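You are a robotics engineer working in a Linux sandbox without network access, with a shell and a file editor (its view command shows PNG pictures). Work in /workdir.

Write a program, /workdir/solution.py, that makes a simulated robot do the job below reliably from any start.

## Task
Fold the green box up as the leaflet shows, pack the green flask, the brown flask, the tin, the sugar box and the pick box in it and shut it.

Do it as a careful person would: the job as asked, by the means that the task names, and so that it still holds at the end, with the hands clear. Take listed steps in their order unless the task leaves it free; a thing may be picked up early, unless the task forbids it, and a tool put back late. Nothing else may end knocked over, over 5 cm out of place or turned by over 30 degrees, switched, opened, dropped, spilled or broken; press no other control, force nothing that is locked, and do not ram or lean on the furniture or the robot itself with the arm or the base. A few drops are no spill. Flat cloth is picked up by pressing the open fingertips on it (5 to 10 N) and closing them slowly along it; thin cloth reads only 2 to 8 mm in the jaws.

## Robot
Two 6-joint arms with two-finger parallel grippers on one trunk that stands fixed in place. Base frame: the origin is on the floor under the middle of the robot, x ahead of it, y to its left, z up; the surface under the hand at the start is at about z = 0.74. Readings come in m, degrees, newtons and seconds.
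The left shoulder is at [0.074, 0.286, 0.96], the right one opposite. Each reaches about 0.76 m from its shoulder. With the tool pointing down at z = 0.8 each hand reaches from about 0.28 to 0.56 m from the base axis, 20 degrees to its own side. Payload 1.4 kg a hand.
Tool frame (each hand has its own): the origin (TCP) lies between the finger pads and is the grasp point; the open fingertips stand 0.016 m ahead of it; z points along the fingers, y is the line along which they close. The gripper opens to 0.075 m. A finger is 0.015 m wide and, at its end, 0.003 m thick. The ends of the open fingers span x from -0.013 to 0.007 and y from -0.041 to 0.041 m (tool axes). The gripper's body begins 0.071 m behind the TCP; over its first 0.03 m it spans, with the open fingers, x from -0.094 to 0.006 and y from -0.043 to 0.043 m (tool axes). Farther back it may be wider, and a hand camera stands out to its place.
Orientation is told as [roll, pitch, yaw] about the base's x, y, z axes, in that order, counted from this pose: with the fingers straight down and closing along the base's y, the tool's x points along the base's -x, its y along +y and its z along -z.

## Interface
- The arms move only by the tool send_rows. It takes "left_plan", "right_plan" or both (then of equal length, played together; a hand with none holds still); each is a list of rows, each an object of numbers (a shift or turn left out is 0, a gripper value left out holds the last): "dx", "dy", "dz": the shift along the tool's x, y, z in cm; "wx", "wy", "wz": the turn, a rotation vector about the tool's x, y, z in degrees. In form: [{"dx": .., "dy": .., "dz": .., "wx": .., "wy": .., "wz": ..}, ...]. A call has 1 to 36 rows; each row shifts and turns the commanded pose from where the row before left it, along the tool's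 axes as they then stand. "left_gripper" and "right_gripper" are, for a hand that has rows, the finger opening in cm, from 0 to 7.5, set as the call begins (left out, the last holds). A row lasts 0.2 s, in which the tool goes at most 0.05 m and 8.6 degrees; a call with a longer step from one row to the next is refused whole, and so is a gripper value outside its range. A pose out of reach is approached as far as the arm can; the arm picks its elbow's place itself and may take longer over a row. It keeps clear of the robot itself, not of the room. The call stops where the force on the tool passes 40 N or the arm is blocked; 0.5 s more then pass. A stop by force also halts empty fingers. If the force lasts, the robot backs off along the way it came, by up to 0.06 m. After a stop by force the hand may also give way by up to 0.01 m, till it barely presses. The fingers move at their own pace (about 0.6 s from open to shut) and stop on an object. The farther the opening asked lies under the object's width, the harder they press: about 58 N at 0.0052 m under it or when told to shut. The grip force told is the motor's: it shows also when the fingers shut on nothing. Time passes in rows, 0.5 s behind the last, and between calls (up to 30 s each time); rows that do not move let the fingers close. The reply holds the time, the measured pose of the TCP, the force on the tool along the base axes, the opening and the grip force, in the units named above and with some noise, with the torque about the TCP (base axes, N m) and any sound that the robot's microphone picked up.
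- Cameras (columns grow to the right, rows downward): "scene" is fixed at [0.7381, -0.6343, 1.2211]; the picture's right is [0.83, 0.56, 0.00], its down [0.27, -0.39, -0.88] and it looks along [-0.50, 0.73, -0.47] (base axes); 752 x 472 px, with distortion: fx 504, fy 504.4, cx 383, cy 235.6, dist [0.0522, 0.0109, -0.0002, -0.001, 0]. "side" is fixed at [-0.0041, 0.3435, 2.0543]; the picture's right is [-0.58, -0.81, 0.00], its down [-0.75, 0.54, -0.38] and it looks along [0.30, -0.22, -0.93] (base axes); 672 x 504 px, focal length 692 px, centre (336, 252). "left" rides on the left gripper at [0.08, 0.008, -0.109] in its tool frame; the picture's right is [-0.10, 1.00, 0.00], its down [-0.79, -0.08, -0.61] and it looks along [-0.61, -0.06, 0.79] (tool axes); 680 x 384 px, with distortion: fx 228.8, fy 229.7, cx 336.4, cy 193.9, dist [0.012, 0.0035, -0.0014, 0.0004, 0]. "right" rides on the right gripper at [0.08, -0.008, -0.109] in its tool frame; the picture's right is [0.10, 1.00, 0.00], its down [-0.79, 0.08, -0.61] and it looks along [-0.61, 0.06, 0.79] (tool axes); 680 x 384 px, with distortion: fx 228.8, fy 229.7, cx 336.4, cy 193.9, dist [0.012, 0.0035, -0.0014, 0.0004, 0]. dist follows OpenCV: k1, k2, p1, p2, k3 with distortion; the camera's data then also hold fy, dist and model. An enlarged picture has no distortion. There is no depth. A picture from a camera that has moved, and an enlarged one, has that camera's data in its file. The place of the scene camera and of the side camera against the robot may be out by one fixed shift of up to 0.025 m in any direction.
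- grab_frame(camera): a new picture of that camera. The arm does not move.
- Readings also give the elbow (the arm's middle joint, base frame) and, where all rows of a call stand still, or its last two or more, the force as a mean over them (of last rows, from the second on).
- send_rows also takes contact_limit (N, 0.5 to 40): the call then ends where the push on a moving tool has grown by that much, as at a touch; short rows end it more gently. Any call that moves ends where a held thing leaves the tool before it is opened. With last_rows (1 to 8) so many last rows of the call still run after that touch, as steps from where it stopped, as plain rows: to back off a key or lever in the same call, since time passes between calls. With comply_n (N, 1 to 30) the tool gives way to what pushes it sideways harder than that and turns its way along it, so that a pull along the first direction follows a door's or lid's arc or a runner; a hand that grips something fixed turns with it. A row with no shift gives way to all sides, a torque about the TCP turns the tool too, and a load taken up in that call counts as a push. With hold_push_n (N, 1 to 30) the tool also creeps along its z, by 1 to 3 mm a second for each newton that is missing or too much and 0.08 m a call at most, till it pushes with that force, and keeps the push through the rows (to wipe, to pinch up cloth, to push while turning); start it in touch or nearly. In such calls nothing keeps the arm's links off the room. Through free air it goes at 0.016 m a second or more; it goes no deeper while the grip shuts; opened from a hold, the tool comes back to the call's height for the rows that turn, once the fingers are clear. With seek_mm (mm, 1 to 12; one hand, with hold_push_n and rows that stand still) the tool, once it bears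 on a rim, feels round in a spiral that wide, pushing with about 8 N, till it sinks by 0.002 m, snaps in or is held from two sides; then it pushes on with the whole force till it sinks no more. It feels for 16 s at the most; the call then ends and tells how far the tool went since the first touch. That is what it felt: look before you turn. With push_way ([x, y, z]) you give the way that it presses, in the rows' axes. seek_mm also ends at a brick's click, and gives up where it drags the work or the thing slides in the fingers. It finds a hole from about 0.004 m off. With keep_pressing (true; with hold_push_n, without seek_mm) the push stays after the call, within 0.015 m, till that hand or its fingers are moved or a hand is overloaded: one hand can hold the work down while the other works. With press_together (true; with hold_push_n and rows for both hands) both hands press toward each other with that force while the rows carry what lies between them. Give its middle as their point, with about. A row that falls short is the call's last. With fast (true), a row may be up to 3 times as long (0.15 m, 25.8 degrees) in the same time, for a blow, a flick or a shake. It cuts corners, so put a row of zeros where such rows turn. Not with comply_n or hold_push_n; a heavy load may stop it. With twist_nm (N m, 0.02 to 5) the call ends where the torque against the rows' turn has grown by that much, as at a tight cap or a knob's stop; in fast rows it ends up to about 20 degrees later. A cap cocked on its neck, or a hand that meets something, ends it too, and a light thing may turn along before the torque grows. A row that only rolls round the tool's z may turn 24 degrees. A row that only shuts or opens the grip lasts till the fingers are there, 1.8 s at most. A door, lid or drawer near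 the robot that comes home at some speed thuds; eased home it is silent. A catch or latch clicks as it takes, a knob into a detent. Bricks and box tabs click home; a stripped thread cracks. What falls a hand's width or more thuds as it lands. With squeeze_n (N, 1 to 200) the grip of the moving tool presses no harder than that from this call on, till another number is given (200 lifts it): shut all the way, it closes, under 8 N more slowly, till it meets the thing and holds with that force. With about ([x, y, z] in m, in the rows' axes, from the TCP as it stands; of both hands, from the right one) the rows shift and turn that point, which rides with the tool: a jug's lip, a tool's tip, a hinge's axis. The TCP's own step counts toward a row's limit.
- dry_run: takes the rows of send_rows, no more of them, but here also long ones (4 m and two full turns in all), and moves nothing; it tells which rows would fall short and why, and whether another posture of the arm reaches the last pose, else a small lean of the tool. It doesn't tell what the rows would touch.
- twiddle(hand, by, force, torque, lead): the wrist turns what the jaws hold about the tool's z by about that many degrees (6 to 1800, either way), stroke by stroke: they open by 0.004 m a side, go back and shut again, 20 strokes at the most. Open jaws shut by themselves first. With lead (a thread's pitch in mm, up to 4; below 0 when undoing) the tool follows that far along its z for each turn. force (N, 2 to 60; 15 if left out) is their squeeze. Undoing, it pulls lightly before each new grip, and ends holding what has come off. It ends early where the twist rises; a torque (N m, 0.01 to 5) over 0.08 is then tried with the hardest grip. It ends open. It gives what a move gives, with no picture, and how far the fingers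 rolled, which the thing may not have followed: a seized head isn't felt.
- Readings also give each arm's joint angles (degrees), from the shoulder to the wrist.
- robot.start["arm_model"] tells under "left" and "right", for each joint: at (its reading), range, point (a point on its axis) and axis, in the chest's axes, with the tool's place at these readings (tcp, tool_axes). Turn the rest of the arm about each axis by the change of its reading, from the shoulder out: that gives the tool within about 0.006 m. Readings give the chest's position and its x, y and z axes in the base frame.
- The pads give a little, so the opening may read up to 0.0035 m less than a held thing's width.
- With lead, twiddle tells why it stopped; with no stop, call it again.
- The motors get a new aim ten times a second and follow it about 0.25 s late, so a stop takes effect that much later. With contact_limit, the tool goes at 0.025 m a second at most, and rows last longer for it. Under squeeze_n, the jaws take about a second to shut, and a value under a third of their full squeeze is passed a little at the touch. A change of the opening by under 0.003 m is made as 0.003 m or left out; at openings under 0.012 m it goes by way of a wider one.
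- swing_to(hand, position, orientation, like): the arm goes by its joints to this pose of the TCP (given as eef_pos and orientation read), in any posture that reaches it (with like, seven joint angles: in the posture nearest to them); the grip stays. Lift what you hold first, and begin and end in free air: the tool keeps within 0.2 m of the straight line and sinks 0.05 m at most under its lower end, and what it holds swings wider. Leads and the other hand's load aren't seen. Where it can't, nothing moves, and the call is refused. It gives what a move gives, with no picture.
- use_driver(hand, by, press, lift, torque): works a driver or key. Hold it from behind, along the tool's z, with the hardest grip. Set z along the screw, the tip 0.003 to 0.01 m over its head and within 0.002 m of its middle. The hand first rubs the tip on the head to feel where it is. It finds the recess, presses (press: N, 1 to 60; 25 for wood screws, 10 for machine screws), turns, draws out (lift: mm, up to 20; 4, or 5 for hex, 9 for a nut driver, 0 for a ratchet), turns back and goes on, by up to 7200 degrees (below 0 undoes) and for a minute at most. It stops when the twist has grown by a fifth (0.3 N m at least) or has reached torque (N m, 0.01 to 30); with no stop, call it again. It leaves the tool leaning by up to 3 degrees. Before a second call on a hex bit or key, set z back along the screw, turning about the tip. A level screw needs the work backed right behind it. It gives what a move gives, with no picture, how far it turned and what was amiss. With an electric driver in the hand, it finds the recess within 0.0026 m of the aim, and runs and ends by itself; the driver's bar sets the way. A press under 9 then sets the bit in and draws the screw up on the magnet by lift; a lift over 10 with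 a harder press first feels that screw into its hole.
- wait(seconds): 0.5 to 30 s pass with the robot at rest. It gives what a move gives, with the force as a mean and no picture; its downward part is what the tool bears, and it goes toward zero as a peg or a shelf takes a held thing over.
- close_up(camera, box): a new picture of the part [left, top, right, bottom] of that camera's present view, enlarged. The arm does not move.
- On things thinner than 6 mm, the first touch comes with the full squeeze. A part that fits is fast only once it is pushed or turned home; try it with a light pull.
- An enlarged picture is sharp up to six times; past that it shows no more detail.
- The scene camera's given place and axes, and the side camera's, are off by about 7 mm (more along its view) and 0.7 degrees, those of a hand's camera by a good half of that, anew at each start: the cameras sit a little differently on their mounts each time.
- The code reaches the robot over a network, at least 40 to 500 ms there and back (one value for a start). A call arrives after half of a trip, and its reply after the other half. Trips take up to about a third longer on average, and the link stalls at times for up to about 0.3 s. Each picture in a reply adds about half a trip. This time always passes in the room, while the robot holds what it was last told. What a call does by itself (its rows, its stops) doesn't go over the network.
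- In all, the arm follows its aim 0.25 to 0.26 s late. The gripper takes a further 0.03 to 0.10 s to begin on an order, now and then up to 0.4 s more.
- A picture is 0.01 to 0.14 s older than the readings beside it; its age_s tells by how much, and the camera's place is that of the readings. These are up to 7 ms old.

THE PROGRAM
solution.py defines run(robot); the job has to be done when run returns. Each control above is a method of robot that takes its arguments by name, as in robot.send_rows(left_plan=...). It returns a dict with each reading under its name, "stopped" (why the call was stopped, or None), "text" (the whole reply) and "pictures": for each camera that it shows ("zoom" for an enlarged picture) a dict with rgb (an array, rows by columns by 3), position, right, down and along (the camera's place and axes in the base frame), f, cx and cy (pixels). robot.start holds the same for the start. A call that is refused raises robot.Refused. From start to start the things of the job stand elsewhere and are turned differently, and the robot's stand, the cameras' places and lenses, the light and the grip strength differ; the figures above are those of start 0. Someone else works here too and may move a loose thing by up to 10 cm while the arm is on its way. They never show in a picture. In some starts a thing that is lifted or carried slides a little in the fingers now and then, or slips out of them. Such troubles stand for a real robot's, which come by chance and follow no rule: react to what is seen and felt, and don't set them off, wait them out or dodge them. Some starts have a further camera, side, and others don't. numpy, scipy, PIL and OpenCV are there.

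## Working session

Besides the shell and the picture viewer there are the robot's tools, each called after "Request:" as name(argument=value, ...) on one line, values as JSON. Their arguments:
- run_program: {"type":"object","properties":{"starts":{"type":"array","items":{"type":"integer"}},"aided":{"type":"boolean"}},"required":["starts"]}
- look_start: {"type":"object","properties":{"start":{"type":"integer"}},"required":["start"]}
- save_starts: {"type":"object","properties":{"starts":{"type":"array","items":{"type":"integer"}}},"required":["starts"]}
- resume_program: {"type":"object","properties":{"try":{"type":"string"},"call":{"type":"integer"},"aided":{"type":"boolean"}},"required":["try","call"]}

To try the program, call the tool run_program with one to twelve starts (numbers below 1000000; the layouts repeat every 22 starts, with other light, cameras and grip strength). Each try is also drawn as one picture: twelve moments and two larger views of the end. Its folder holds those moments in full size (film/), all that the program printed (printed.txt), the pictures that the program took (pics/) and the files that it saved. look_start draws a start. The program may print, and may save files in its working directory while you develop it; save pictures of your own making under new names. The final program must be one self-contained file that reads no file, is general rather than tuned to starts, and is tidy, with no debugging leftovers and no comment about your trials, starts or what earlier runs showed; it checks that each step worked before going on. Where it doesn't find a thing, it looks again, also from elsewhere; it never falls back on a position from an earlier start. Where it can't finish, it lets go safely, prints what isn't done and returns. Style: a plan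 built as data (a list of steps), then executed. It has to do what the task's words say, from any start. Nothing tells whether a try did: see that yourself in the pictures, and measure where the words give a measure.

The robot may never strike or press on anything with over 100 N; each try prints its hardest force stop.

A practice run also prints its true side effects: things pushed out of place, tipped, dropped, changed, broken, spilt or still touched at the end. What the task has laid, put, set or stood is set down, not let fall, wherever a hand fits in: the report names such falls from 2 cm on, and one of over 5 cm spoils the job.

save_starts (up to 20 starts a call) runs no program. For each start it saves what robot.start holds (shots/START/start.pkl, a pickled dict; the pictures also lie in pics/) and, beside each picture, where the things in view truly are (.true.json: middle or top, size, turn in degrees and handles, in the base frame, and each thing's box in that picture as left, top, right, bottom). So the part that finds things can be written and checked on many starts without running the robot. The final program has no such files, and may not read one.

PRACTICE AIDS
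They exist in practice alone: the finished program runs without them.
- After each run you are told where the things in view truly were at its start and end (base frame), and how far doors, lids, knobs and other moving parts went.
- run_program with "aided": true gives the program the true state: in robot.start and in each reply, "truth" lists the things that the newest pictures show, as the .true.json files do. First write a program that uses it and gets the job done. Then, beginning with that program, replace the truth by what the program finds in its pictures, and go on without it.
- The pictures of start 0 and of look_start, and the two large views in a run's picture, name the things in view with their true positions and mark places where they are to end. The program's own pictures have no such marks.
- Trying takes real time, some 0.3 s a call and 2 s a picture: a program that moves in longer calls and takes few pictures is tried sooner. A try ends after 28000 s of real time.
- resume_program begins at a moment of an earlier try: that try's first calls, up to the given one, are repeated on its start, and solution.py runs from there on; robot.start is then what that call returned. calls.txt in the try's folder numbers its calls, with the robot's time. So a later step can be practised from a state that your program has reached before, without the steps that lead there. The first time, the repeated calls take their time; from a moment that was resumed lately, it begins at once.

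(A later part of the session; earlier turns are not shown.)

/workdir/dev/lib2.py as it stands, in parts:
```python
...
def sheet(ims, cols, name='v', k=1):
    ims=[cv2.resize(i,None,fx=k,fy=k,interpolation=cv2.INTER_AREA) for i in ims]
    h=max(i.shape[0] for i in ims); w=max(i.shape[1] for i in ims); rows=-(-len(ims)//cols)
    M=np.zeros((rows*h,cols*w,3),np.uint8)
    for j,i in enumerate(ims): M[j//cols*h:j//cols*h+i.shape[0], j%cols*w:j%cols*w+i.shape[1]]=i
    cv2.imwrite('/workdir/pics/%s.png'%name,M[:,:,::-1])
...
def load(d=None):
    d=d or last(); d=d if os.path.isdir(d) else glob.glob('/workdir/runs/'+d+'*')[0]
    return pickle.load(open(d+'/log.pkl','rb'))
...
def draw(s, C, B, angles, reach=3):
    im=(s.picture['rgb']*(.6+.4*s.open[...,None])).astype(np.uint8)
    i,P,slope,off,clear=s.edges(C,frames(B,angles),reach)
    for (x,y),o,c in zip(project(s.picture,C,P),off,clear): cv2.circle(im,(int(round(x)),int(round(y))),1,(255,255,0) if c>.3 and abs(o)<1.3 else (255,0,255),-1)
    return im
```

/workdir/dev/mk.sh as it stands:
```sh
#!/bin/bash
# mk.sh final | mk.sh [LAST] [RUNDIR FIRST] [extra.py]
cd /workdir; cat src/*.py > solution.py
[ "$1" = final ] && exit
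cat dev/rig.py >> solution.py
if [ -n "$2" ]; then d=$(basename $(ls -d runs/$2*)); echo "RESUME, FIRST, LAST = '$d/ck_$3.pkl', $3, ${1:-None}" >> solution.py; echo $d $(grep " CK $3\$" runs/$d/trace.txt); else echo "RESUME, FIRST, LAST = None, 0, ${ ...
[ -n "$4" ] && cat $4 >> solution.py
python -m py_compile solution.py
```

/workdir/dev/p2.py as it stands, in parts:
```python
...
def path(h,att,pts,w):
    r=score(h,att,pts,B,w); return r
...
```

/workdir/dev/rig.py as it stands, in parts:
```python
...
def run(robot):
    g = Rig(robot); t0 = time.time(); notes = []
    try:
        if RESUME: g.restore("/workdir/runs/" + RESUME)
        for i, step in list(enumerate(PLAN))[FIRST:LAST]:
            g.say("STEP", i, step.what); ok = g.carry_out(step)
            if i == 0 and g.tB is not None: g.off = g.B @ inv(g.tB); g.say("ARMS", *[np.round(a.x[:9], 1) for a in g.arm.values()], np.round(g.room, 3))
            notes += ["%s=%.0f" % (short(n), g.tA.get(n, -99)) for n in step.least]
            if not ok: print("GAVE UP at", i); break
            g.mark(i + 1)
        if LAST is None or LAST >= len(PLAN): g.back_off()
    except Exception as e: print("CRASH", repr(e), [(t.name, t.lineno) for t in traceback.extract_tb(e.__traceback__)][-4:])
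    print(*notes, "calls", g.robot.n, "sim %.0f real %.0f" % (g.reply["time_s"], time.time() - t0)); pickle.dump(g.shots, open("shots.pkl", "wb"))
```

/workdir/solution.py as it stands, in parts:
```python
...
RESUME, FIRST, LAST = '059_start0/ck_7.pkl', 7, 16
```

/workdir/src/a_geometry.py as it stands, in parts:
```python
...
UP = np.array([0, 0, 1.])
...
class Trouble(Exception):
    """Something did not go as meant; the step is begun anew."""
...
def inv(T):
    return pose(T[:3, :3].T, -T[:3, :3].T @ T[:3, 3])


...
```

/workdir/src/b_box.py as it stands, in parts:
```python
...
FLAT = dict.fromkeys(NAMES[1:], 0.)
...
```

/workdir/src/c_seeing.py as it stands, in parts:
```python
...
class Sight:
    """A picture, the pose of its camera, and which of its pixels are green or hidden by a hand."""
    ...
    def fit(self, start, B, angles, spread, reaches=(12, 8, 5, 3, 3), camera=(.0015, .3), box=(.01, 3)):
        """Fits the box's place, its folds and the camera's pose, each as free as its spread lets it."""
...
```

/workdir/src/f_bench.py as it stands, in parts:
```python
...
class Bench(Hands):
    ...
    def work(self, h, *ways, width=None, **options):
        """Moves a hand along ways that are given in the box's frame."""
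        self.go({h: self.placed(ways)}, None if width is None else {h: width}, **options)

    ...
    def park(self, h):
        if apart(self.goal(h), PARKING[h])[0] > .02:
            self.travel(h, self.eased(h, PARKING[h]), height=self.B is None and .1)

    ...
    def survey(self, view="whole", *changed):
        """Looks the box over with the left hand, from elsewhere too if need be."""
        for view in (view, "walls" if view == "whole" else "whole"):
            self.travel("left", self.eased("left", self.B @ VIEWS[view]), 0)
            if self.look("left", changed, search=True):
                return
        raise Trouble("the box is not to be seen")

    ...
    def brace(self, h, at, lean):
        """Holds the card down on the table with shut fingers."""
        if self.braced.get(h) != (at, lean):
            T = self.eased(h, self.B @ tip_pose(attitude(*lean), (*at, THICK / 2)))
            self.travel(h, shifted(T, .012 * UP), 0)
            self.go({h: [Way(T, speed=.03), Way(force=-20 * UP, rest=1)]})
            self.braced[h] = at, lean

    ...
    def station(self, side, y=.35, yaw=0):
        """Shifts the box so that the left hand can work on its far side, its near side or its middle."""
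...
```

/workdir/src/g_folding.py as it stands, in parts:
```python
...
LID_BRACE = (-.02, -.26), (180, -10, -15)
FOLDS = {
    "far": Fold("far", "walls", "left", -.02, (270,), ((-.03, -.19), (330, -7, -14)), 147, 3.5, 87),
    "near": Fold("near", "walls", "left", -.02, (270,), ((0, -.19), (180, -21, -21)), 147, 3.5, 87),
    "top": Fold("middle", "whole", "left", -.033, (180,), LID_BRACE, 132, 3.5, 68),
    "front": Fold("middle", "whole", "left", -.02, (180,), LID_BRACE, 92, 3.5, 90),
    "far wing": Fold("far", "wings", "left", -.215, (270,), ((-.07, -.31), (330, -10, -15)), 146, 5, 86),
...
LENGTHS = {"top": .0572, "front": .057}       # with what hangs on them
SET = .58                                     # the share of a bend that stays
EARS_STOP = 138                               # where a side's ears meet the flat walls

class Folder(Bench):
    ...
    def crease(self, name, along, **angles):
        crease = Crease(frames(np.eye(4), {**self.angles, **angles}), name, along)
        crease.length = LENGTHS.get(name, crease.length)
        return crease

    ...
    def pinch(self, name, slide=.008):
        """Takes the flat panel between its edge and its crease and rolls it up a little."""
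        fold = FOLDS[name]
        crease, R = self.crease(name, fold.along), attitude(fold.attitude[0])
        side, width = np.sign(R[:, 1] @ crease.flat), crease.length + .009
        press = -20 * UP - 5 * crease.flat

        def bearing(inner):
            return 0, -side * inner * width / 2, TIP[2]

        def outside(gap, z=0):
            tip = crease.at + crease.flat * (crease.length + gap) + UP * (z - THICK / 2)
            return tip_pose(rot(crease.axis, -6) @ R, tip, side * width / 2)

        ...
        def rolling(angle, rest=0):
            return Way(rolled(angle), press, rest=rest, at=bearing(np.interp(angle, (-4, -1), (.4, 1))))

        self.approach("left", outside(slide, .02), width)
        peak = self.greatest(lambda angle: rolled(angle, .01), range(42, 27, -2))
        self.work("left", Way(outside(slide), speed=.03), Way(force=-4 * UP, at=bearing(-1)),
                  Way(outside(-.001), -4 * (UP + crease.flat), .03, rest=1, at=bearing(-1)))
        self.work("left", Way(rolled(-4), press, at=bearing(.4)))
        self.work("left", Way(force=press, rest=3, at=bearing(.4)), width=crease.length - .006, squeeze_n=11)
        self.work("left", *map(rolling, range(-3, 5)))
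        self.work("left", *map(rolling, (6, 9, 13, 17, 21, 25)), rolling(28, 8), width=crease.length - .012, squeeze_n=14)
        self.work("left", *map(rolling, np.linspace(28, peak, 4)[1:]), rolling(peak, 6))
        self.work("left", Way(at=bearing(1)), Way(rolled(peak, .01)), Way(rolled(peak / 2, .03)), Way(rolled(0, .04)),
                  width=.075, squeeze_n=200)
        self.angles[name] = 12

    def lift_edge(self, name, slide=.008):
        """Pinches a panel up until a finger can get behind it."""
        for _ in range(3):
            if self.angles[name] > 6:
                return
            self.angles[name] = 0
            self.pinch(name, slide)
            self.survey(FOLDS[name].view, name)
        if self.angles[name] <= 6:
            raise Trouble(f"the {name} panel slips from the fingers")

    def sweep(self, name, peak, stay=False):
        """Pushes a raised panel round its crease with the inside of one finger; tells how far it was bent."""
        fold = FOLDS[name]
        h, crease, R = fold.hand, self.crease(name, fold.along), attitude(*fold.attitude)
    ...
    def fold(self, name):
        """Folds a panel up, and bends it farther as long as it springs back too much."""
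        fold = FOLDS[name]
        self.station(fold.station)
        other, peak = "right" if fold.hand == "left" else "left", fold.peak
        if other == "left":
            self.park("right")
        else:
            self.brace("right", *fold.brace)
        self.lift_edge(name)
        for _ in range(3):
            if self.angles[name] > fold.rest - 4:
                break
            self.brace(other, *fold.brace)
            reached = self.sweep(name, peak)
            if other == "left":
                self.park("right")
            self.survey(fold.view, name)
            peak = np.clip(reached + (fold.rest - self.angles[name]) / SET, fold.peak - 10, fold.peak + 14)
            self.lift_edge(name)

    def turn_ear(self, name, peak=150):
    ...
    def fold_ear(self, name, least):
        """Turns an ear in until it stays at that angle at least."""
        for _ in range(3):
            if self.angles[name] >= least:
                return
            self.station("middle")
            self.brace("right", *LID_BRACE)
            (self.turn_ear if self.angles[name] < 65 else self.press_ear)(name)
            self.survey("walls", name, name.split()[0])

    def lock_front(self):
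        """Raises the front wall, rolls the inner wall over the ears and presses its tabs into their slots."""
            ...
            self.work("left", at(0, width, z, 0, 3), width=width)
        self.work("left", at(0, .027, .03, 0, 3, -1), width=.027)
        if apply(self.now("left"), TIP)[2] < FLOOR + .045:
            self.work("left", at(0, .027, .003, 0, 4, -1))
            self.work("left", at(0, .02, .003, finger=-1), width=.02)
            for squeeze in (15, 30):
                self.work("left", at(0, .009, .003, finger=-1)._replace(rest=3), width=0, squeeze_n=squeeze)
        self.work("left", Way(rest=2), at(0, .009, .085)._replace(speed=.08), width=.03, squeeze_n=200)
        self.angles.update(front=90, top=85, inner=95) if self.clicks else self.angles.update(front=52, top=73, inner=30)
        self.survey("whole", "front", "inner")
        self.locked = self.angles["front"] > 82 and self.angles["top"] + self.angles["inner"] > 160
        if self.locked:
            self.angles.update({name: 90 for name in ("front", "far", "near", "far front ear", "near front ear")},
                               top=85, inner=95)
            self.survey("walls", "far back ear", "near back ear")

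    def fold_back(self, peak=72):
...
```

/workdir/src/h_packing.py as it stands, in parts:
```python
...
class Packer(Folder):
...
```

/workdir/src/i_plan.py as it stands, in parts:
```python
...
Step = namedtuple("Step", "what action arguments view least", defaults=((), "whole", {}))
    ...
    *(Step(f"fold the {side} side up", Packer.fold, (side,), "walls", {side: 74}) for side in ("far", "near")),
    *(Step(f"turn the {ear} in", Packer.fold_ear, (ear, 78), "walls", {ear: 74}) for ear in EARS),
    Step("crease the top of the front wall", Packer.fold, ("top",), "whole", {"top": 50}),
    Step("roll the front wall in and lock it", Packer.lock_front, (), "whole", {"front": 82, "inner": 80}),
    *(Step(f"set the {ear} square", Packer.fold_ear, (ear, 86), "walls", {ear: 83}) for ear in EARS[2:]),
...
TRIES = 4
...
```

```bash
cd /workdir && grep -v "approach L \|settle\|travel\|park\|brace" runs/062_start0/trace.txt | cut -c1-150 | head -78
```

```text
164 run STEP 7 crease the top of the front wall
166 approach LOOK n106 s0.75 c0.97 k1 B 405 348 -1 box -1 -1 -1  
168 pinch L -31 191 1 e 2 -0 2 F -0 -4 -7 w66/2 box -1 -1 -1   
169 pinch L -32 146 -1 e 1 0 -1 F -1 -5 -21 w66/1 box -1 -1 -1   
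170 pinch L -31 146 -1 e 2 0 -1 F -1 -5 -21 w63/7 box -1 -1 -1   
171 pinch L -32 125 0 e 1 -1 -1 F -0 -5 -20 w61/12 box -1 -1 -1 top=4 inner=4  
172 pinch L -31 129 -2 e 2 3 -3 F -0 -6 -18 w52/11 box -1 -1 -1 top=18 inner=16  
173 pinch L -36 122 -5 e -3 -4 -7 F -1 -1 -19 w44/0 box 0 -1 -1 top=3 inner=2 FFE=90  
174 pinch L -32 162 40 e 1 3 -1 F -0 -1 1 w75/0 box 3 -2 -1 FFE=87  
175 survey L -30 161 83 e 3 2 0 F -0 -0 -0 w75/0 box 3 -2 -1   
176 survey L -67 -33 209 e 3 -3 -1 F -0 0 0 w0/43 box 3 -2 -1   
177 survey LOOK n247 s0.76 c0.92 k2 top:6~2.6/3 B 407 345 -2 box 1 1 0  
179 approach LOOK n104 s0.74 c0.98 k1 B 407 346 -2 box 1 -1 -0  
181 pinch L -31 191 0 e 2 -0 2 F -0 -4 -6 w66/1 box 1 -1 -0   
182 pinch L -30 146 -1 e 3 -0 -1 F -1 -5 -22 w66/0 box 1 -1 -0   
183 pinch L -30 146 -1 e 3 -0 -1 F -1 -4 -22 w63/9 box 1 -1 -0   
184 pinch L -31 125 -0 e 2 -1 -1 F -1 -5 -22 w63/8 box 1 -1 -0 top=7 inner=6  
185 pinch L -30 130 -2 e 3 4 -3 F -1 -6 -17 w52/10 box 1 -1 -0 top=20 inner=19  
186 pinch L -31 132 0 e 2 6 -1 F 0 -7 -20 w45/0 box 1 -1 -0 top=23 inner=24 FFE=85  
187 pinch L -30 164 40 e 3 5 -1 F -0 -1 0 w75/0 box 7 -1 -1 top=7 inner=7 FFE=87  
188 survey L -30 161 82 e 3 2 -0 F -0 -0 -0 w75/0 box 7 -1 -1   
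189 survey L -68 -32 210 e 2 -2 0 F 0 0 -1 w0/44 box 7 -1 -1   
190 survey LOOK n224 s0.71 c0.95 k2 top:14~3.3/7 B 418 346 -3 box -4 -1 1  
192 approach LOOK n91 s0.74 c0.98 k1 B 414 347 -3 box 0 -1 0  
195 sweep L -28 133 47 e 5 4 3 F -0 -4 -3 w75/0 box 0 -2 0 front=4 top=64 inner=27  
196 sweep L -29 104 34 e 4 -2 -0 F -0 -2 -4 w75/0 box 0 -2 0 top=112 inner=24  
197 sweep L -29 103 34 e 4 -3 -1 F -1 -2 -4 w75/0 box 0 -2 0 top=114  
198 sweep L -29 100 33 e 4 -5 -2 F -1 -2 -4 w75/0 box 0 -2 0 top=118 inner=21  
199 sweep L -24 114 85 e 9 -0 -1 F -1 1 -2 w75/0 box 0 -2 0 front=0 top=69 inner=11  
200 survey L -67 -32 207 e 3 -2 -3 F -0 1 1 w0/44 box 0 -2 0   
201 survey LOOK n249 s0.78 c0.95 k2 top:79~1.4/69 B 415 346 -3 box -1 -1 0  
201 mark CK 8
201 run STEP 8 roll the front wall in and lock it
203 approach LOOK n131 s0.86 c0.84 k1 B 414 347 -2 box -0 -2 -0  
206 pinch L -15 142 -0 e 5 4 1 F -0 -4 -7 w66/2 box -0 -1 -0   
207 pinch L -15 97 -1 e 5 4 -1 F -1 -6 -23 w66/1 box -0 -1 -0   
208 pinch L -15 94 -1 e 5 1 -1 F -1 -5 -22 w54/13 box -0 -1 -0 top=88  
209 pinch L -16 73 -0 e 4 1 -2 F -1 -6 -23 w53/11 box -1 -1 -0 front=7  
210 pinch L -15 73 -2 e 5 1 -4 F -1 -6 -21 w51/15 box -1 -1 -0 front=31 top=91  
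211 pinch L -14 74 -4 e 6 1 -5 F -2 -8 -19 w50/13 box -1 -1 -0 front=45  
212 pinch L -17 110 39 e 3 4 -2 F -0 -1 -1 w75/0 box -1 -1 -0 front=20 top=70  
213 survey L -14 108 100 e 6 3 0 F -1 -0 -0 w75/0 box -1 -1 -0   
214 survey L -66 -30 207 e 4 -0 -3 F -0 0 2 w0/42 box -1 -1 -0   
215 survey LOOK n257 s0.80 c0.91 k2 front:17~2.2/20 B 415 345 -3 box -3 0 0  
217 approach LOOK n128 s0.74 c0.90 k1 B 411 347 -3 box 2 -1 0  
221 sweep L -20 84 45 e 0 2 -0 F 0 -3 -3 w75/0 box 2 -2 0 t2 near=83 NFE=93 front=85 top=67 FFE=89  
222 lock_front L -19 85 41 e 1 2 -3 F 0 -3 -1 w75/0 box 2 -1 0 NFE=88 front=80 top=65  
223 lock_front L -19 82 43 e 1 -1 -1 F -0 -3 -1 w62/1 box 2 -1 0 t2 NFE=90 front=85  
224 lock_front L -20 82 44 e 0 -1 0 F 0 -3 0 w50/0 box 2 -2 0 t2   
225 lock_front L -20 81 44 e -0 -3 -0 F 0 -2 1 w38/1 box 2 -2 0 t2 NFE=94 front=87 FFE=91  
226 lock_front L -20 82 33 e -0 -1 1 F 0 0 -6 w38/1 box 2 -1 0 near=90 front=91 top=98 inner=25 FFE=93  
227 lock_front L -21 85 34 e -1 1 6 F - w27/6 box 2 -1 0 NFE=92 inner=40  stopped in row 1 (left hand): the held thing left the tool; the commanded po
228 lock_front L -21 85 33 e -1 2 5 F 0 -0 -6 w27/5 box 2 -1 0   
229 lock_front L -21 84 33 e -1 1 11 F - w18/4 box 2 -1 0 inner=58 FFE=90  stopped in row 1 (left hand): the held thing left the tool; the commanded p
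230 lock_front L -21 84 33 e -1 1 11 F - w18/5 box 2 -1 0 NFE=90  stopped in row 1 (left hand): the held thing left the tool; the commanded pose is no
231 lock_front L -21 85 32 e -1 2 10 F 0 0 -9 w18/5 box 2 -1 0   
232 lock_front L -19 57 32 e 1 0 2 F 0 0 -6 w27/0 box 2 -1 0 inner=45  
233 lock_front L -18 57 8 e 2 1 5 F 0 -0 -7 w23/34 box 2 -1 0 top=88 inner=74  
234 lock_front L -20 64 4 e 0 1 1 F 0 -0 -1 w22/28 box 2 -2 0 front=89 top=83 inner=82  
235 lock_front L -20 74 5 e -0 -1 2 F 0 0 -1 w14/12 box 2 -2 0 top=71 inner=103  
236 lock_front L -21 76 5 e -1 1 2 F 0 -0 -1 w9/28 box 2 -2 0 inner=109  
237 lock_front L -18 86 86 e 2 3 1 F -0 -0 -0 w30/0 box 2 -2 0 top=82 inner=98 click, click 
238 survey L -71 -29 211 e -1 1 1 F -0 -0 -1 w0/45 box 2 -2 0   
239 survey LOOK n295 s0.88 c0.95 k2 front:87~0.8/90 inner:0~4.9/98 B 414 345 -3 box -1 -1 0  
240 back_off L -75 -29 211 e -2 0 1 F 0 -0 -1 w20/0 box -1 -1 0   
242 back_off R -26 -255 55 e -4 5 4 F 1 -1 -0 w20/0 box -1 -2 0   
244 survey L -69 -30 211 e 1 0 1 F -0 -0 -1 w0/44 box -1 -2 0   
245 survey LOOK n318 s0.88 c0.96 k2 front:87~0.8/90 inner:-0~4.9/98 B 413 345 -3 box -0 -1 0  
249 approach LOOK n207 s0.88 c0.92 k1 B 412 353 -3 box 1 -9 0  
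251 sweep L -22 79 43 e -2 -3 -2 F 0 -0 -1 w75/0 box 1 -9 0   
252 lock_front L -21 76 45 e -1 -7 1 F 0 -2 -1 w75/0 box 1 -9 0   
253 lock_front L -22 74 49 e -2 -9 5 F -0 -2 -2 w62/0 box 1 -9 0 t2   
254 lock_front L -22 74 49 e -2 -9 5 F -0 -2 -2 w50/0 box 1 -9 0 t3   
255 lock_front L -24 74 49 e -4 -9 5 F 0 -2 -1 w38/0 box 1 -9 0 t3   
256 lock_front L -21 79 25 e -1 -4 -7 F -0 0 -1 w38/0 box 1 -9 0   
257 lock_front L -23 81 22 e -3 -3 -6 F 0 -0 -0 w28/0 box 1 -9 0   
258 lock_front L -22 83 18 e -2 -0 -4 F -0 -0 -2 w18/0 box 1 -9 0   
259 lock_front L -22 57 23 e -2 1 -7 F 0 -0 -1 w27/0 box 1 -9 0   
```

```bash
cd /workdir && python - <<'E'
def sub(f,a,b):
    s=open(f).read(); assert s.count(a)==1,(f,a,s.count(a)); open(f,'w').write(s.replace(a,b))
f='src/g_folding.py'
sub(f,'press = -20 * UP - 5 * crease.flat','press = -20 * UP - (7 if "right" in self.braced else 4.5) * crease.flat')
sub(f,'''rolling(28, 8), width=crease.length - .012, squeeze_n=14)
        self.work("left", *map(rolling, np.linspace(28, peak, 4)[1:]), rolling(peak, 6))
''','''*map(rolling, np.linspace(28, peak, 5)), rolling(peak, 8),
                  width=crease.length - .02, squeeze_n=13)
''')
sub(f,'''self.work("left", *map(rolling, (6, 9, 13, 17, 21, 25)), *map(rolling, np.linspace(28, peak, 5)), rolling(peak, 8),''',
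 '''self.work("left", *map(rolling, (6, 9, *np.linspace(12, peak, 10))), rolling(peak, 8),''')
sub(f,'"left", -.033, (180,), LID_BRACE, 132','"left", -.025, (180,), LID_BRACE, 132')
sub(f,'''    def lift_edge(self, name, slide=.008):
        """Pinches a panel up until a finger can get behind it."""
        for _ in range(3):
            if self.angles[name] > 6:
                return
            self.angles[name] = 0
            self.pinch(name, slide)
            self.survey(FOLDS[name].view, name)
        if self.angles[name] <= 6:
            raise Trouble(f"the {name} panel slips from the fingers")
''','''    def lift_edge(self, name, slide=.008):
        """Pinches a panel up until a finger can get behind it."""
        fold = FOLDS[name]
        self.station(fold.station)
        for _ in range(3):
            if self.angles[name] >= LIFTED:
                return
            self.brace("right", *fold.brace) if fold.hand == "left" else self.park("right")
            self.angles[name] = 0
            self.pinch(name, slide)
            self.survey(fold.view, name)
        if self.angles[name] < LIFTED:
            raise Trouble(f"the {name} panel slips from the fingers")
''')
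sub(f,'''        self.station(fold.station)
        other, peak = "right" if fold.hand == "left" else "left", fold.peak
        if other == "left":
            self.park("right")
        else:
            self.brace("right", *fold.brace)
        self.lift_edge(name)
        for _ in range(3):
            if self.angles[name] > fold.rest - 4:
                break
            self.brace''','''        other, peak = "right" if fold.hand == "left" else "left", fold.peak
        for _ in range(3):
            if self.angles[name] > fold.rest - 4:
                break
            self.lift_edge(name)
            self.brace''')
sub(f,'''fold.peak - 10, fold.peak + 14)
            self.lift_edge(name)
''','''fold.peak - 10, fold.peak + 14)
''')
sub(f,'''EARS_STOP = 138 ''','''LIFTED = 8                                    # the angle from which a finger gets behind a panel
EARS_STOP = 138 ''')
sub(f,'''        self.station("middle")
        self.brace("right", *LID_BRACE)
        self.lift_edge("front", max(.02, .008 + LENGTHS["top"] * np.cos(np.radians(self.angles["top"] - 8))))
        self.sweep("front", 92, stay=True)
        self.clicks = 0
''','''        self.lift_edge("front", max(.02, .008 + LENGTHS["top"] * np.cos(np.radians(self.angles["top"] - 12))))
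        self.brace("right", *LID_BRACE)
        self.sweep("front", 92, stay=True)
''')
sub(f,'''        self.angles.update(front=90, top=85, inner=95) if self.clicks else self.angles.update(front=52, top=73, inner=30)
        self.survey("whole", "front", "inner")
        self.locked = self.angles["front"] > 82 and self.angles["top"] + self.angles["inner"] > 160
        if self.locked:
            self.angles.update({name: 90 for name in ("front", "far", "near", "far front ear", "near front ear")},
                               top=85, inner=95)
            self.survey("walls", "far back ear", "near back ear")
''','''        self.angles.update(LOCKED if self.clicks else {"front": 52, "top": 73, "inner": 30})
        self.survey("whole", "front")
        if not self.clicks or self.angles["front"] < 80:
            self.angles.update(top=73, inner=30)
            raise Trouble("the tabs have not clicked home")
        self.angles.update(LOCKED)
        self.locked = True
        self.survey("walls", "far back ear", "near back ear")
''')
sub(f,'''SET = .58 ''','''LOCKED = {"far": 89, "near": 89, "far front ear": 90, "near front ear": 90, "front": 90, "top": 83, "inner": 97}
SET = .58 ''')
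f='src/i_plan.py'
sub(f,'''    *(Step(f"turn the {ear} in"''','''    Step("lift the edge of the inner wall", Packer.lift_edge, ("top",), "whole", {"top": LIFTED}),
    *(Step(f"turn the {ear} in"''')
sub(f,'''{"front": 82, "inner": 80}''','''{"front": 80}''')
sub('dev/rig.py','''    try:
        if RESUME''','''    global TRIES; TRIES = 2
    try:
        if RESUME''')
E
dev/mk.sh && python dev/mock.py 0 7; dev/mk.sh 17 059_start0 3
```

```text
0 calls 274 | rows | 2860 | lowx 0.246 | (4, 'left', 'J6', 'lift_edge', 'pinch') | cpu 10
7 calls 310 | rows | 3169 | lowx 0.237 | (2, 'left', 'J4', 'lift_edge', 'pinch') | cpu 12
059_start0 105 mark CK 3
```

Request:
resume_program(try="059_start0", call=105, aided=true)

```text
start 0: the program ran to its end; ended at 909 s after 241 calls; force stops 0; side effects: none; picture: runs/063_start0/film.png
truly, at the start (base frame, m): green box middle [0.371, 0.251, 0.741], turned -179.0 degrees; green flask middle [0.387, -0.256, 0.758], turned -86.0 degrees; green box inside top [0.371, 0.249, 0.743], turned -179.0 degrees; brown flask middle [0.311, -0.262, 0.758], turned -86.0 degrees; tin middle [0.519, -0.201, 0.757], turned -86.0 degrees; sugar box middle [0.526, -0.291, 0.758], turned -86.0 degrees; pick box middle [0.456, -0.251, 0.757], turned -86.0 degrees; green box right lid wing middle [0.251, 0.035, 0.741], turned to 0.0 degrees (shut 90.0, open 0.0); green box lid middle [0.373, 0.04, 0.741], turned to 0.0 degrees (shut 90.0, open 0.0); green box right back ear middle [0.239, 0.142, 0.741], turned to 0.0 degrees (shut 90.0, open 0.0); green box back wall middle [0.372, 0.143, 0.741], turned to -0.0 degrees (shut 90.0, open 0.0); green box lid flap middle [0.374, -0.059, 0.741], turned to 0.0 degrees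 (shut 90.0, open 0.0); kit goods board middle [0.418, -0.254, 0.744], turned -86.0 degrees; green box right side middle [0.238, 0.25, 0.741], turned to 0.0 degrees (shut 90.0, open 0.0); green box left lid wing middle [0.496, 0.038, 0.741], turned to 0.0 degrees (shut 90.0, open 0.0); green box left back ear middle [0.505, 0.145, 0.741], turned to 0.0 degrees (shut 90.0, open 0.0)
truly, at the end (base frame, m): green box middle [0.39, 0.3, 0.741], turned -179.0 degrees; green flask middle [0.387, -0.256, 0.758], turned -86.0 degrees; green box inside top [0.39, 0.298, 0.743], turned -179.0 degrees; brown flask middle [0.311, -0.262, 0.758], turned -86.0 degrees; tin middle [0.519, -0.201, 0.757], turned -86.0 degrees; sugar box middle [0.526, -0.291, 0.758], turned -86.0 degrees; pick box middle [0.456, -0.251, 0.757], turned -86.0 degrees; green box right lid wing middle [0.289, 0.143, 0.852], turned to 88.7 degrees (shut 90.0, open 0.0); green box lid flap middle [0.392, 0.094, 0.915], turned to 71.3 degrees (shut 90.0, open 0.0); green box lid middle [0.392, 0.131, 0.837], turned to 8.2 degrees (shut 90.0, open 0.0); green box right back ear middle [0.313, 0.218, 0.768], turned to 85.6 degrees (shut 90.0, open 0.0); green box right side middle [0.283, 0.299, 0.768], turned to 89.0 degrees (shut 90.0, open 0.0); green box wall top middle [0.389, 0.378, 0.795], turned to 86.2 degrees (shut 90.0, open 0.0); green box right front ear middle [0.312, 0.377, 0.769], turned to 89.6 degrees (shut 90.0, open 0.0); green box back wall middle [0.391, 0.199, 0.76], turned to 42.5 degrees (shut 90.0, open 0.0); green box inner wall middle [0.389, 0.375, 0.769], turned to 93.0 degrees (shut 90.0, open 0.0)
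truly, parts that move: green box right lid wing turns from 90 (shut) to 0 (open) degrees: 0 at the start, 0 to 149.2 on the way, 88.7 at the end; green box lid turns from 90 (shut) to 0 (open) degrees: 0 at the start, -0.5 to 21.3 on the way, 8.2 at the end; green box right back ear turns from 90 (shut) to 0 (open) degrees: 0 at the start, -18.4 to 145.7 on the way, 85.6 at the end; green box back wall turns from 90 (shut) to 0 (open) degrees: -0 at the start, -0.1 to 63.8 on the way, 42.5 at the end; green box lid flap turns from 90 (shut) to 0 (open) degrees: 0 at the start, 0 to 121.6 on the way, 71.3 at the end; green box right side turns from 90 (shut) to 0 (open) degrees: 0 at the start, 0 to 143.7 on the way, 89 at the end; green box left lid wing turns from 90 (shut) to 0 (open) degrees: 0 at the start, 0 to 144.2 on the way, 85.7 at the end; green box left back ear turns from 90 (shut) to 0 (open) degrees: 0 at the start, -21.7 to 145.5 on the way, 85.6 at the end
top=8 FFE=86 NFE=85 NBE=85 FBE=83 top=72 front=90 NBE=85 FBE=83 FW=86 NW=89 flap=72 back=26 back=42 lid=8 calls 346 sim 909 real 850
```

```bash
cd /workdir && grep -v "approach L \|approach R \|settle\|travel\|park\|brace\|survey L " runs/063_start0/trace.txt | cut -c1-135 | awk '/STEP 3/,/STEP 4/; /STEP 8/,0' | head -170
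```

```text
105 run STEP 3 lift the edge of the inner wall
109 approach LOOK n88 s0.79 c0.99 k1 B 384 346 -0 box -1 -1 -0  
112 pinch L -24 191 1 e 1 -0 2 F -0 -4 -5 w67/2 box -1 -1 -0   
113 pinch L -26 143 -1 e -1 -2 -1 F -1 -6 -19 w67/1 box -1 -1 -0   
114 pinch L -25 144 -1 e 0 -2 -1 F -1 -6 -19 w64/9 box -1 -1 -0   
115 pinch L -26 123 -0 e -1 -3 -1 F -0 -7 -20 w64/8 box -1 -1 -0 top=4 inner=4  
116 pinch L -22 128 -3 e 3 2 -4 F 0 -11 -16 w52/11 box -1 -1 -0 top=26 inner=21  
117 pinch L -24 163 42 e 1 4 0 F -0 -1 -0 w75/0 box -1 -1 -0 top=8 inner=6  
120 survey LOOK n236 s0.89 c0.91 k2 top:14~3.5/8 B 388 345 -1 box -5 -1 1  
120 mark CK 4
120 run STEP 4 turn the far front ear in
170 run STEP 8 crease the top of the front wall
172 approach LOOK n94 s0.78 c0.99 k1 B 384 347 -0 box -0 -2 -0  
175 sweep L -25 133 47 e 0 5 2 F 0 -4 -2 w75/0 box -0 -2 -0 front=6 top=65 inner=22  
176 sweep L -25 107 35 e -0 1 1 F 0 -3 -4 w75/0 box -0 -2 -0 top=111 inner=20  
177 sweep L -26 103 33 e -1 -3 -1 F -0 -3 -2 w75/0 box -0 -2 -0 top=117  
178 sweep L -25 100 32 e -0 -6 -2 F -0 -3 -2 w75/0 box -0 -2 -0 top=123 inner=18  
179 sweep L -19 115 86 e 6 1 1 F -1 0 0 w75/0 box -0 -2 -0 front=1 top=72 inner=9  
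181 survey LOOK n221 s0.68 c0.95 k10 top:78~1.4/72 B 389 346 -2 box -6 -1 1  
181 mark CK 9
181 run STEP 9 roll the front wall in and lock it
183 approach BADLOOK n63 s0.42 c0.85 k1 B 389 346 -2 box -6 -1 1  
186 survey LOOK n236 s0.73 c0.95 k1 B 388 345 -1 box -4 -0 1  
192 pinch L -18 141 0 e 2 3 2 F -0 -4 -5 w67/2 box -4 -0 1   
193 pinch L -20 94 -1 e 0 2 -1 F -0 -7 -20 w67/2 box -4 -0 1   
194 pinch L -20 91 -1 e 0 -1 -1 F -1 -6 -20 w58/9 box -4 -0 1 top=87  
195 pinch L -20 71 -0 e 0 -2 -1 F -0 -7 -19 w58/7 box -4 -0 1 front=8  
196 pinch L -16 74 -3 e 4 1 -5 F -0 -10 -17 w51/8 box -4 -0 1 front=46 top=90  
197 pinch L -20 108 40 e 0 3 -2 F -0 -1 1 w75/0 box -4 -0 1 front=22 top=72  
200 survey LOOK n237 s0.73 c0.94 k2 front:15~2.4/22 B 388 345 -1 box -4 0 1  
202 approach LOOK n130 s0.87 c0.79 k1 B 384 347 -0 box 0 -2 -0  
206 sweep L -24 83 46 e -4 1 1 F 0 -4 -1 w75/1 box 0 -2 -0 t3 NFE=90 front=84 FFE=90  
207 lock_front L -24 86 42 e -4 2 -2 F 2 -2 2 w75/0 box 0 -2 -0 t2 NFE=88 front=79 top=70 FFE=88  
208 lock_front L -24 83 45 e -4 -0 1 F 1 -3 -0 w62/0 box 0 -2 -0 t3 front=83  
209 lock_front L -24 83 45 e -4 -0 1 F 1 -3 0 w50/1 box 0 -2 -0 t3   
210 lock_front L -24 82 45 e -4 -2 1 F 1 -2 1 w38/1 box 0 -2 -0 t3 NFE=90 front=85  
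211 lock_front L -22 82 35 e -2 -1 3 F 0 0 -6 w38/1 box 0 -2 -0 near=90 NFE=93 front=91 top=99 inner=22 FFE=93  
212 lock_front L -23 85 35 e -3 2 7 F 0 0 -7 w27/6 box 0 -2 -0 inner=37  
213 lock_front L -23 85 32 e -3 1 10 F 1 0 -11 w18/5 box 0 -2 -0 inner=58  
214 lock_front L -20 56 30 e -0 -0 0 F 0 0 -5 w27/1 box 0 -2 -0 NFE=91 inner=46 FFE=91  
215 lock_front L -21 57 9 e -1 1 6 F 0 -0 -7 w24/38 box 0 -2 -0 top=92 inner=69  
216 lock_front L -21 67 3 e -1 3 0 F - w20/0 box 0 -2 -0 top=71 inner=104  stopped in row 1 (left hand): the held thing left the tool; 
217 lock_front L -21 67 3 e -1 3 -0 F 0 -1 0 w20/0 box 0 -2 -0   
218 lock_front L -22 74 3 e -2 -1 0 F 0 -0 1 w13/12 box 0 -2 -0   
219 lock_front L -22 76 3 e -2 1 0 F 0 -0 0 w9/27 box 0 -2 -0 inner=108  
220 lock_front L -17 86 85 e 3 3 0 F -0 -0 -0 w30/0 box 0 -2 -0 top=82 inner=97 click, click 
222 survey LOOK n295 s0.89 c0.95 k2 front:88~0.8/90 B 385 347 -1 box -1 -2 0  
224 survey LOOK n234 s0.78 c0.97 k2 FBE:88~4.6/83 NBE:91~4.5/85 B 383 348 -1 box 1 -3 -0  
224 mark CK 10
224 run STEP 10 set the near back ear square
224 mark CK 11
224 run STEP 11 set the far back ear square
224 mark CK 12
224 run STEP 12 fold the far wing in
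228 approach LOOK n120 s0.90 c0.99 k1 B 384 346 -1 box -0 -1 0  
230 pinch L 150 -215 -1 e 4 0 0 F -4 -1 -7 w54/2 box -0 -1 0   
231 pinch L 108 -213 -4 e -1 2 -4 F -7 0 -18 w54/0 box -0 -1 0   
232 pinch L 105 -212 -4 e -4 3 -4 F -7 0 -19 w48/9 box -0 -1 0   
233 pinch L 87 -212 -3 e -5 3 -5 F -7 0 -18 w47/8 box -0 -1 0 FW=8  
234 pinch L 87 -215 -8 e -6 0 -9 F -11 2 -14 w41/11 box -1 -1 0 FW=46  
235 pinch L 132 -219 43 e 12 -4 2 F -2 1 3 w75/0 box -1 -1 0 FW=21  
238 survey LOOK n134 s0.94 c0.99 k2 FW:21~3.4/21 B 382 346 -0 box 1 -1 -0  
240 approach LOOK n102 s0.89 c0.97 k1 B 382 347 -0 box 1 -2 -0  
243 sweep L 98 -212 32 e 1 3 -1 F -4 -1 -3 w75/1 box -5 0 1 FW=91  
244 sweep L 96 -213 24 e 20 2 5 F -4 -1 -5 w75/0 box -5 0 1 FW=97  
245 sweep L 93 -214 22 e 18 1 3 F -6 -0 -5 w75/0 box -5 0 1 FW=101  
246 sweep L 92 -214 21 e 16 1 2 F -7 -0 -5 w75/0 box -5 0 1 FW=105  
247 sweep L 87 -213 20 e 12 2 0 F -6 -0 -5 w75/0 box -5 0 1 FW=118  
248 sweep L 82 -213 17 e 7 2 -3 F -6 0 -2 w75/0 box -5 0 1 FW=133  
249 sweep L 82 -213 17 e 7 2 -3 F -6 0 -2 w75/0 box -5 0 1   
250 sweep L 87 -213 76 e 6 2 3 F -1 -0 1 w75/0 box -7 0 1 FW=80  
252 survey LOOK n135 s0.94 c0.99 k2 FW:79~1.1/80 B 376 348 1 box -1 -1 -1  
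254 approach LOOK n89 s0.86 c0.98 k1 B 375 350 1 box -0 -3 -0  
256 sweep L 93 -214 28 e -4 1 -4 F -3 0 0 w75/0 box -0 -3 -0 FW=108  
257 sweep L 85 -215 20 e 13 0 4 F -2 -1 -5 w75/0 box -0 -3 -0 FW=131  
258 sweep L 83 -215 17 e 10 0 2 F -3 -0 -5 w75/0 box -0 -3 -0 FW=137  
259 sweep L 83 -215 17 e 10 0 1 F -4 -0 -5 w75/0 box -0 -3 -0   
260 sweep L 82 -215 16 e 9 0 1 F -4 0 -5 w75/0 box -0 -3 -0 FW=140  
261 sweep L 81 -215 16 e 8 0 0 F -5 0 -6 w75/0 box -0 -3 -0   
262 sweep L 80 -215 15 e 7 0 -1 F -5 0 -5 w75/0 box -0 -3 -0 FW=144  
263 sweep L 89 -213 74 e 8 2 1 F -1 -1 0 w75/0 box -0 -3 -0 FW=86  
265 survey LOOK n133 s0.93 c0.99 k2 FW:85~1.1/86 B 374 349 1 box 0 -2 -1  
265 mark CK 13
265 run STEP 13 fold the near wing in
269 approach LOOK n104 s0.94 c1.00 k1 B 374 351 1 box 0 -4 -1  
271 pinch L -151 -227 0 e -5 1 2 F 5 -1 -7 w54/2 box 0 -4 -1   
272 pinch L -115 -235 1 e -7 -12 1 F 8 3 -17 w53/0 box 0 -4 -1   
273 pinch L -113 -236 1 e -5 -12 1 F 8 3 -16 w47/8 box 0 -4 -1   
274 pinch L -97 -240 2 e -4 -12 1 F 7 3 -17 w47/6 box 0 -4 -1 NW=8  
275 pinch L -96 -237 -1 e -3 -9 -2 F 7 4 -14 w42/10 box 0 -4 -1 NW=46  
276 pinch L -125 -220 40 e -6 1 -2 F 1 0 0 w75/0 box 1 -3 -1 NW=21  
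279 survey LOOK n128 s0.95 c0.99 k2 NW:22~3.7/21 B 375 349 1 box 1 -1 -1  
281 approach LOOK n92 s0.95 c1.00 k1 B 376 351 1 box -0 -3 -0  
283 sweep L -93 -221 31 e 5 7 -1 F 4 -1 -1 w75/0 box 11 -1 -2 NW=100  
284 sweep L -73 -222 18 e 3 6 -1 F 2 -1 -3 w75/0 box 11 -1 -2 NW=148  
285 sweep L -73 -222 18 e 3 6 -2 F 1 -1 -2 w75/0 box 11 -1 -2   
286 sweep L -73 -222 18 e 3 6 -2 F 1 -1 -2 w75/0 box 11 -1 -2   
287 sweep L -75 -236 73 e 8 2 0 F -1 -0 1 w75/0 box 11 -1 -2 NW=89  
289 survey LOOK n125 s0.91 c0.97 k2 NW:89~1.1/89 B 386 352 -1 box 1 -2 -1  
289 mark CK 14
289 run STEP 14 fold the flap in
292 approach LOOK n102 s0.98 c0.99 k1 B 388 352 -1 box -1 -2 -1  
296 pinch L -19 -334 0 e 1 -3 2 F 0 4 -5 w53/2 box -1 -2 -1   
297 pinch L -19 -297 -1 e 1 -2 -1 F -0 5 -20 w52/0 box -1 -2 -1   
298 pinch L -19 -295 -1 e 1 -0 -1 F -0 4 -20 w46/7 box -1 -2 -1   
299 pinch L -19 -278 -0 e 1 0 -2 F -0 5 -20 w43/10 box -1 -2 -1 flap=8  
300 pinch L -21 -277 -4 e -1 2 -5 F 0 6 -18 w41/10 box -2 0 -1 flap=45  
301 pinch L -16 -312 41 e 4 -7 -1 F -1 1 -1 w75/0 box -1 6 -1 flap=20  
304 survey LOOK n93 s0.98 c1.00 k2 flap:20~4.4/20 B 386 358 -1 box 0 0 -0  
308 approach LOOK n144 s0.84 c0.97 k1 B 387 360 -1 box -1 -2 -0  
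311 sweep R -24 -284 34 e -4 -0 3 F 0 5 -2 w75/0 box -1 -2 -0 flap=92  
312 sweep R -24 -270 31 e -4 5 2 F 1 5 -4 w75/0 box -1 -2 -0 flap=118  
313 sweep R -24 -269 31 e -4 6 2 F 1 5 -4 w75/0 box -1 -2 -0   
314 sweep R -24 -268 30 e -4 7 1 F 1 5 -4 w75/0 box -1 -2 -0 flap=122  
315 sweep R -18 -263 83 e 3 4 4 F -0 -0 -1 w75/0 box -1 -2 -0 flap=72  
318 survey LOOK n95 s0.98 c0.99 k2 flap:72~1.5/72 B 387 356 -2 box -0 2 0  
318 mark CK 15
318 run STEP 15 fold the back wall up
320 approach LOOK n163 s0.86 c1.00 k1 B 387 360 -2 box -0 -2 0  
322 grip_front L 1 79 26 e 1 1 -0 F -0 -0 0 w35/0 box -0 -2 0   
323 grip_front L 0 79 24 e 0 1 -2 F -0 -0 1 w9/26 box -0 -2 0 top=84  
324 fold_back L 6 16 156 e 6 -6 -4 F -2 1 -1 w10/27 box 5 -2 -3 t63 NBE=88 back=64  
325 fold_back L 5 16 156 e 5 -6 -4 F -1 2 -1 w10/27 box 5 -1 -3 t64   
326 fold_back L -4 30 26 e -3 2 -0 F 1 -0 -1 w9/30 box -3 -51 1 NBE=84  
327 release_front L 5 79 89 e 5 1 3 F -1 -0 -1 w35/0 box -5 -1 -1 inner=94  
330 survey LOOK n265 s0.82 c0.89 k10 back:24~1.0/26 B 390 312 -0 box -8 -3 -0  
330 mark CK 16
330 run STEP 16 raise the lid
332 approach LOOK n143 s0.83 c0.98 k1 B 384 312 -1 box -2 -3 0  
335 grip_front L 2 78 26 e 2 -0 0 F -0 0 0 w35/0 box -2 -3 0   
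336 grip_front L 2 78 26 e 2 0 0 F -0 -0 0 w9/37 box -2 -2 0 top=86  
337 carry_front L 3 68 27 e 4 2 1 F -0 -0 -2 w9/38 box -1 -11 1   
338 raise_lid R -34 -289 48 e -4 -3 -3 F 0 0 1 w0/44 box -1 1 0   
339 raise_lid R -28 -35 169 e 2 -5 -6 F -0 1 1 w0/44 box -1 1 0 lid=21  
340 raise_lid R -29 -34 169 e 1 -5 -6 F -0 0 1 w0/45 box -2 1 0   
341 raise_lid R -31 -248 108 e -1 -1 -4 F -2 -4 4 w0/44 box -2 1 0 lid=8  
343 release_front L 6 81 87 e 6 3 1 F -1 -1 1 w35/0 box -2 1 0   
346 survey LOOK n335 s0.89 c0.92 k2 back:40~2.5/42 lid:11~3.1/8 B 383 303 0 box -1 -2 0  
346 mark CK 17
```

```bash
cd /workdir && awk '/STEP 4/,/STEP 8/' runs/063_start0/trace.txt | grep "survey LOOK" | cut -c1-135; cat >> dev/lib2.py <<'E'
def shots(d):
    d=glob.glob('/workdir/runs/'+d+'*')[0]; S=pickle.load(open(d+'/shots.pkl','rb')); files={int(os.path.basename(f).split('_')[0]):f for f in glob.glob(d+'/pics/*_*.png') if 'scene' not in f and 'side' not in f}
    for s in S: s['dir']=d
    return {s['n']:s for s in S}
def sight_of(s):
    f=[f for f in glob.glob(s['dir']+'/pics/*_%s.png'%s['camera']) if int(os.path.basename(f).split('_')[0])==s['n']][0]
    return Sight({**s['picture'],'rgb':cv2.imread(f)[:,:,::-1].copy()},s['C'],s['hands'])
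E
ls runs/063_start0/pics | head -5; cat > dev/t2.py <<'E'
exec(open('/workdir/dev/lib2.py').read())
S=shots('063'); ims=[]
for n in (120,181,224,330):
    s=S[n]; si=sight_of(s); A={**FLAT,**s['tA']}; f=si.fit(si.C,s['tB'],A,{k:3 for k in A})
    D=inv(f.place)@s['tB']; print(n,np.round(D[:2,3]*1000,1),f.count,round(f.share,2),np.round((f.camera-si.C)[:3,3]*1000,1),{k:round(f.angles[k]-A[k]) for k in A if abs(f.angles[k]-A[k])>2},{k:round(s['angles'][k]-A[k]) for k in A if abs(s['angles'][k]-A[k])>2})
    ims.append(draw(si,si.C,s['tB'],A))
sheet(ims,2)
E
python dev/t2.py
```

```text
133 survey LOOK n118 s0.80 c0.97 k2 FFE:82~0.7/86 far:85~0.9/85 B 383 342 -1 box 1 3 0  
146 survey LOOK n141 s0.77 c0.94 k2 NFE:82~0.6/85 near:84~0.9/84 B 384 342 -1 box -0 3 0  
158 survey LOOK n146 s0.76 c0.93 k2 NBE:94~4.6/85 near:85~0.8/85 B 383 344 -0 box 0 1 -0  
170 survey LOOK n157 s0.77 c0.93 k2 FBE:91~3.3/83 far:85~0.8/86 B 383 345 -0 box 1 -0 -0  
134_left.json
134_left.png
139_left.json
139_left.png
151_left.jsonTraceback (most recent call last):
  File "/workdir/dev/t2.py", line 4, in <module>
    s=S[n]; si=sight_of(s); A={**FLAT,**s['tA']}; f=si.fit(si.C,s['tB'],A,{k:3 for k in A})
               ~~~~~~~~^^^
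  File "<string>", line 28, in sight_of
IndexError: list index out of range
```

```bash
cd /workdir && ls runs/063_start0/pics | grep png | sort -n | tr '\n' ' '; python - <<'E'
exec(open('/workdir/dev/lib2.py').read())
print([(n,s['camera'][0]) for n,s in shots('063').items()])
E
ls runs/063_start0; head -3 runs/063_start0/calls.txt | cut -c1-200; grep -n "grab" runs/063_start0/calls.txt | head -20 | cut -c1-80
```

```text
134_left.png 139_left.png 151_left.png 154_left.png 166_left.png 169_left.png 181_left.png 183_left.png 194_left.png 196_left.png 207_left.png 209_left.png 219_left.png 221_left.png 225_left.png 240_left.png 242_left.png 263_left.png 265_left.png 270_left.png 281_left.png 283_left.png 296_left.png 298_left.png 310_left.png 314_left.png 325_left.png 327_left.png 336_left.png 339_left.png 352_left.png 356_right.png 367_left.png 369_left.png 379_left.png 381_left.png 396_left.png [(109, 'l'), (120, 'l'), (122, 'l'), (133, 'l'), (136, 'l'), (146, 'l'), (148, 'l'), (158, 'l'), (160, 'l'), (170, 'l'), (172, 'l'), (181, 'l'), (183, 'l'), (186, 'l'), (200, 'l'), (202, 'l'), (222, 'l'), (224, 'l'), (228, 'l'), (238, 'l'), (240, 'l'), (252, 'l'), (254, 'l'), (265, 'l'), (269, 'l'), (279, 'l'), (281, 'l'), (289, 'l'), (292, 'l'), (304, 'l'), (308, 'r'), (318, 'l'), (320, 'l'), (330, 'l'), (332, 'l'), (346, 'l')]
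calls.txt
ck_10.pkl
ck_11.pkl
ck_12.pkl
ck_13.pkl
ck_14.pkl
ck_15.pkl
ck_16.pkl
ck_17.pkl
ck_4.pkl
ck_5.pkl
ck_6.pkl
ck_7.pkl
ck_8.pkl
ck_9.pkl
film
film.png
pics
printed.txt
shots.pkl
solution.py
trace.txt
1 0.1 s grab_frame
2 4.2 s send_rows
3 4.4 s grab_frame
1:1 0.1 s grab_frame
3:3 4.4 s grab_frame
5:5 7.4 s grab_frame
7:7 10.3 s grab_frame
9:9 13.2 s grab_frame
12:12 18.5 s grab_frame
17:17 29.0 s grab_frame
19:19 30.9 s grab_frame
21:21 33.9 s grab_frame
23:23 37.4 s grab_frame
25:25 41.3 s grab_frame
27:27 49.5 s grab_frame
29:29 54.1 s grab_frame
31:31 57.8 s grab_frame
34:34 67.4 s grab_frame
36:36 70.9 s grab_frame
38:38 78.7 s grab_frame
40:40 83.4 s grab_frame
43:43 91.4 s grab_frame
47:47 106.1 s grab_frame
```

```bash
cd /workdir && python - <<'E'
s=open('dev/lib2.py').read(); s=s[:s.index('def shots(d)')]
s+='''def shots(d):
    d=glob.glob('/workdir/runs/'+d+'*')[0]; S=pickle.load(open(d+'/shots.pkl','rb'))
    files=sorted(glob.glob(d+'/pics/*.png'),key=lambda f:int(os.path.basename(f).split('_')[0]))[-len(S):]
    for s,f in zip(S,files): s['file']=f; assert s['camera'] in f,(f,s['camera'])
    return {s['n']:s for s in S}
def sight_of(s): return Sight({**s['picture'],'rgb':cv2.imread(s['file'])[:,:,::-1].copy()},s['C'],s['hands'])
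'''
open('dev/lib2.py','w').write(s)
E
python dev/t2.py
```

```text
120 [-6.1 -2.7] 229 0.73 [-0.1 -0.1 -0.7] {'far': 2, 'far front ear': 2, 'near front ear': -5, 'near back ear': 5} {'top': 4, 'inner': -6, 'far front ear': 7, 'far back ear': 8, 'near front ear': 6, 'near back ear': 6}
181 [-5.2 -1.8] 225 0.69 [-0.1 -0.   0.8] {'front': -4, 'far': 2, 'near front ear': 2} {'top': 9, 'inner': -9, 'far front ear': -4, 'far back ear': 7, 'near front ear': -4, 'near back ear': 9}
224 [ 1.  -2.3] 234 0.77 [ 0.  -0.1  0.8] {'front': -3, 'far': 3, 'far front ear': -3, 'near front ear': -3} {'far': 3, 'far back ear': 7, 'near back ear': 9}
330 [ 0.1 -3.7] 345 0.88 [ 0.  -0.1 -1.9] {'far front ear': -5, 'near front ear': -5} {'inner': 3, 'far back ear': 4, 'near back ear': 6}
```

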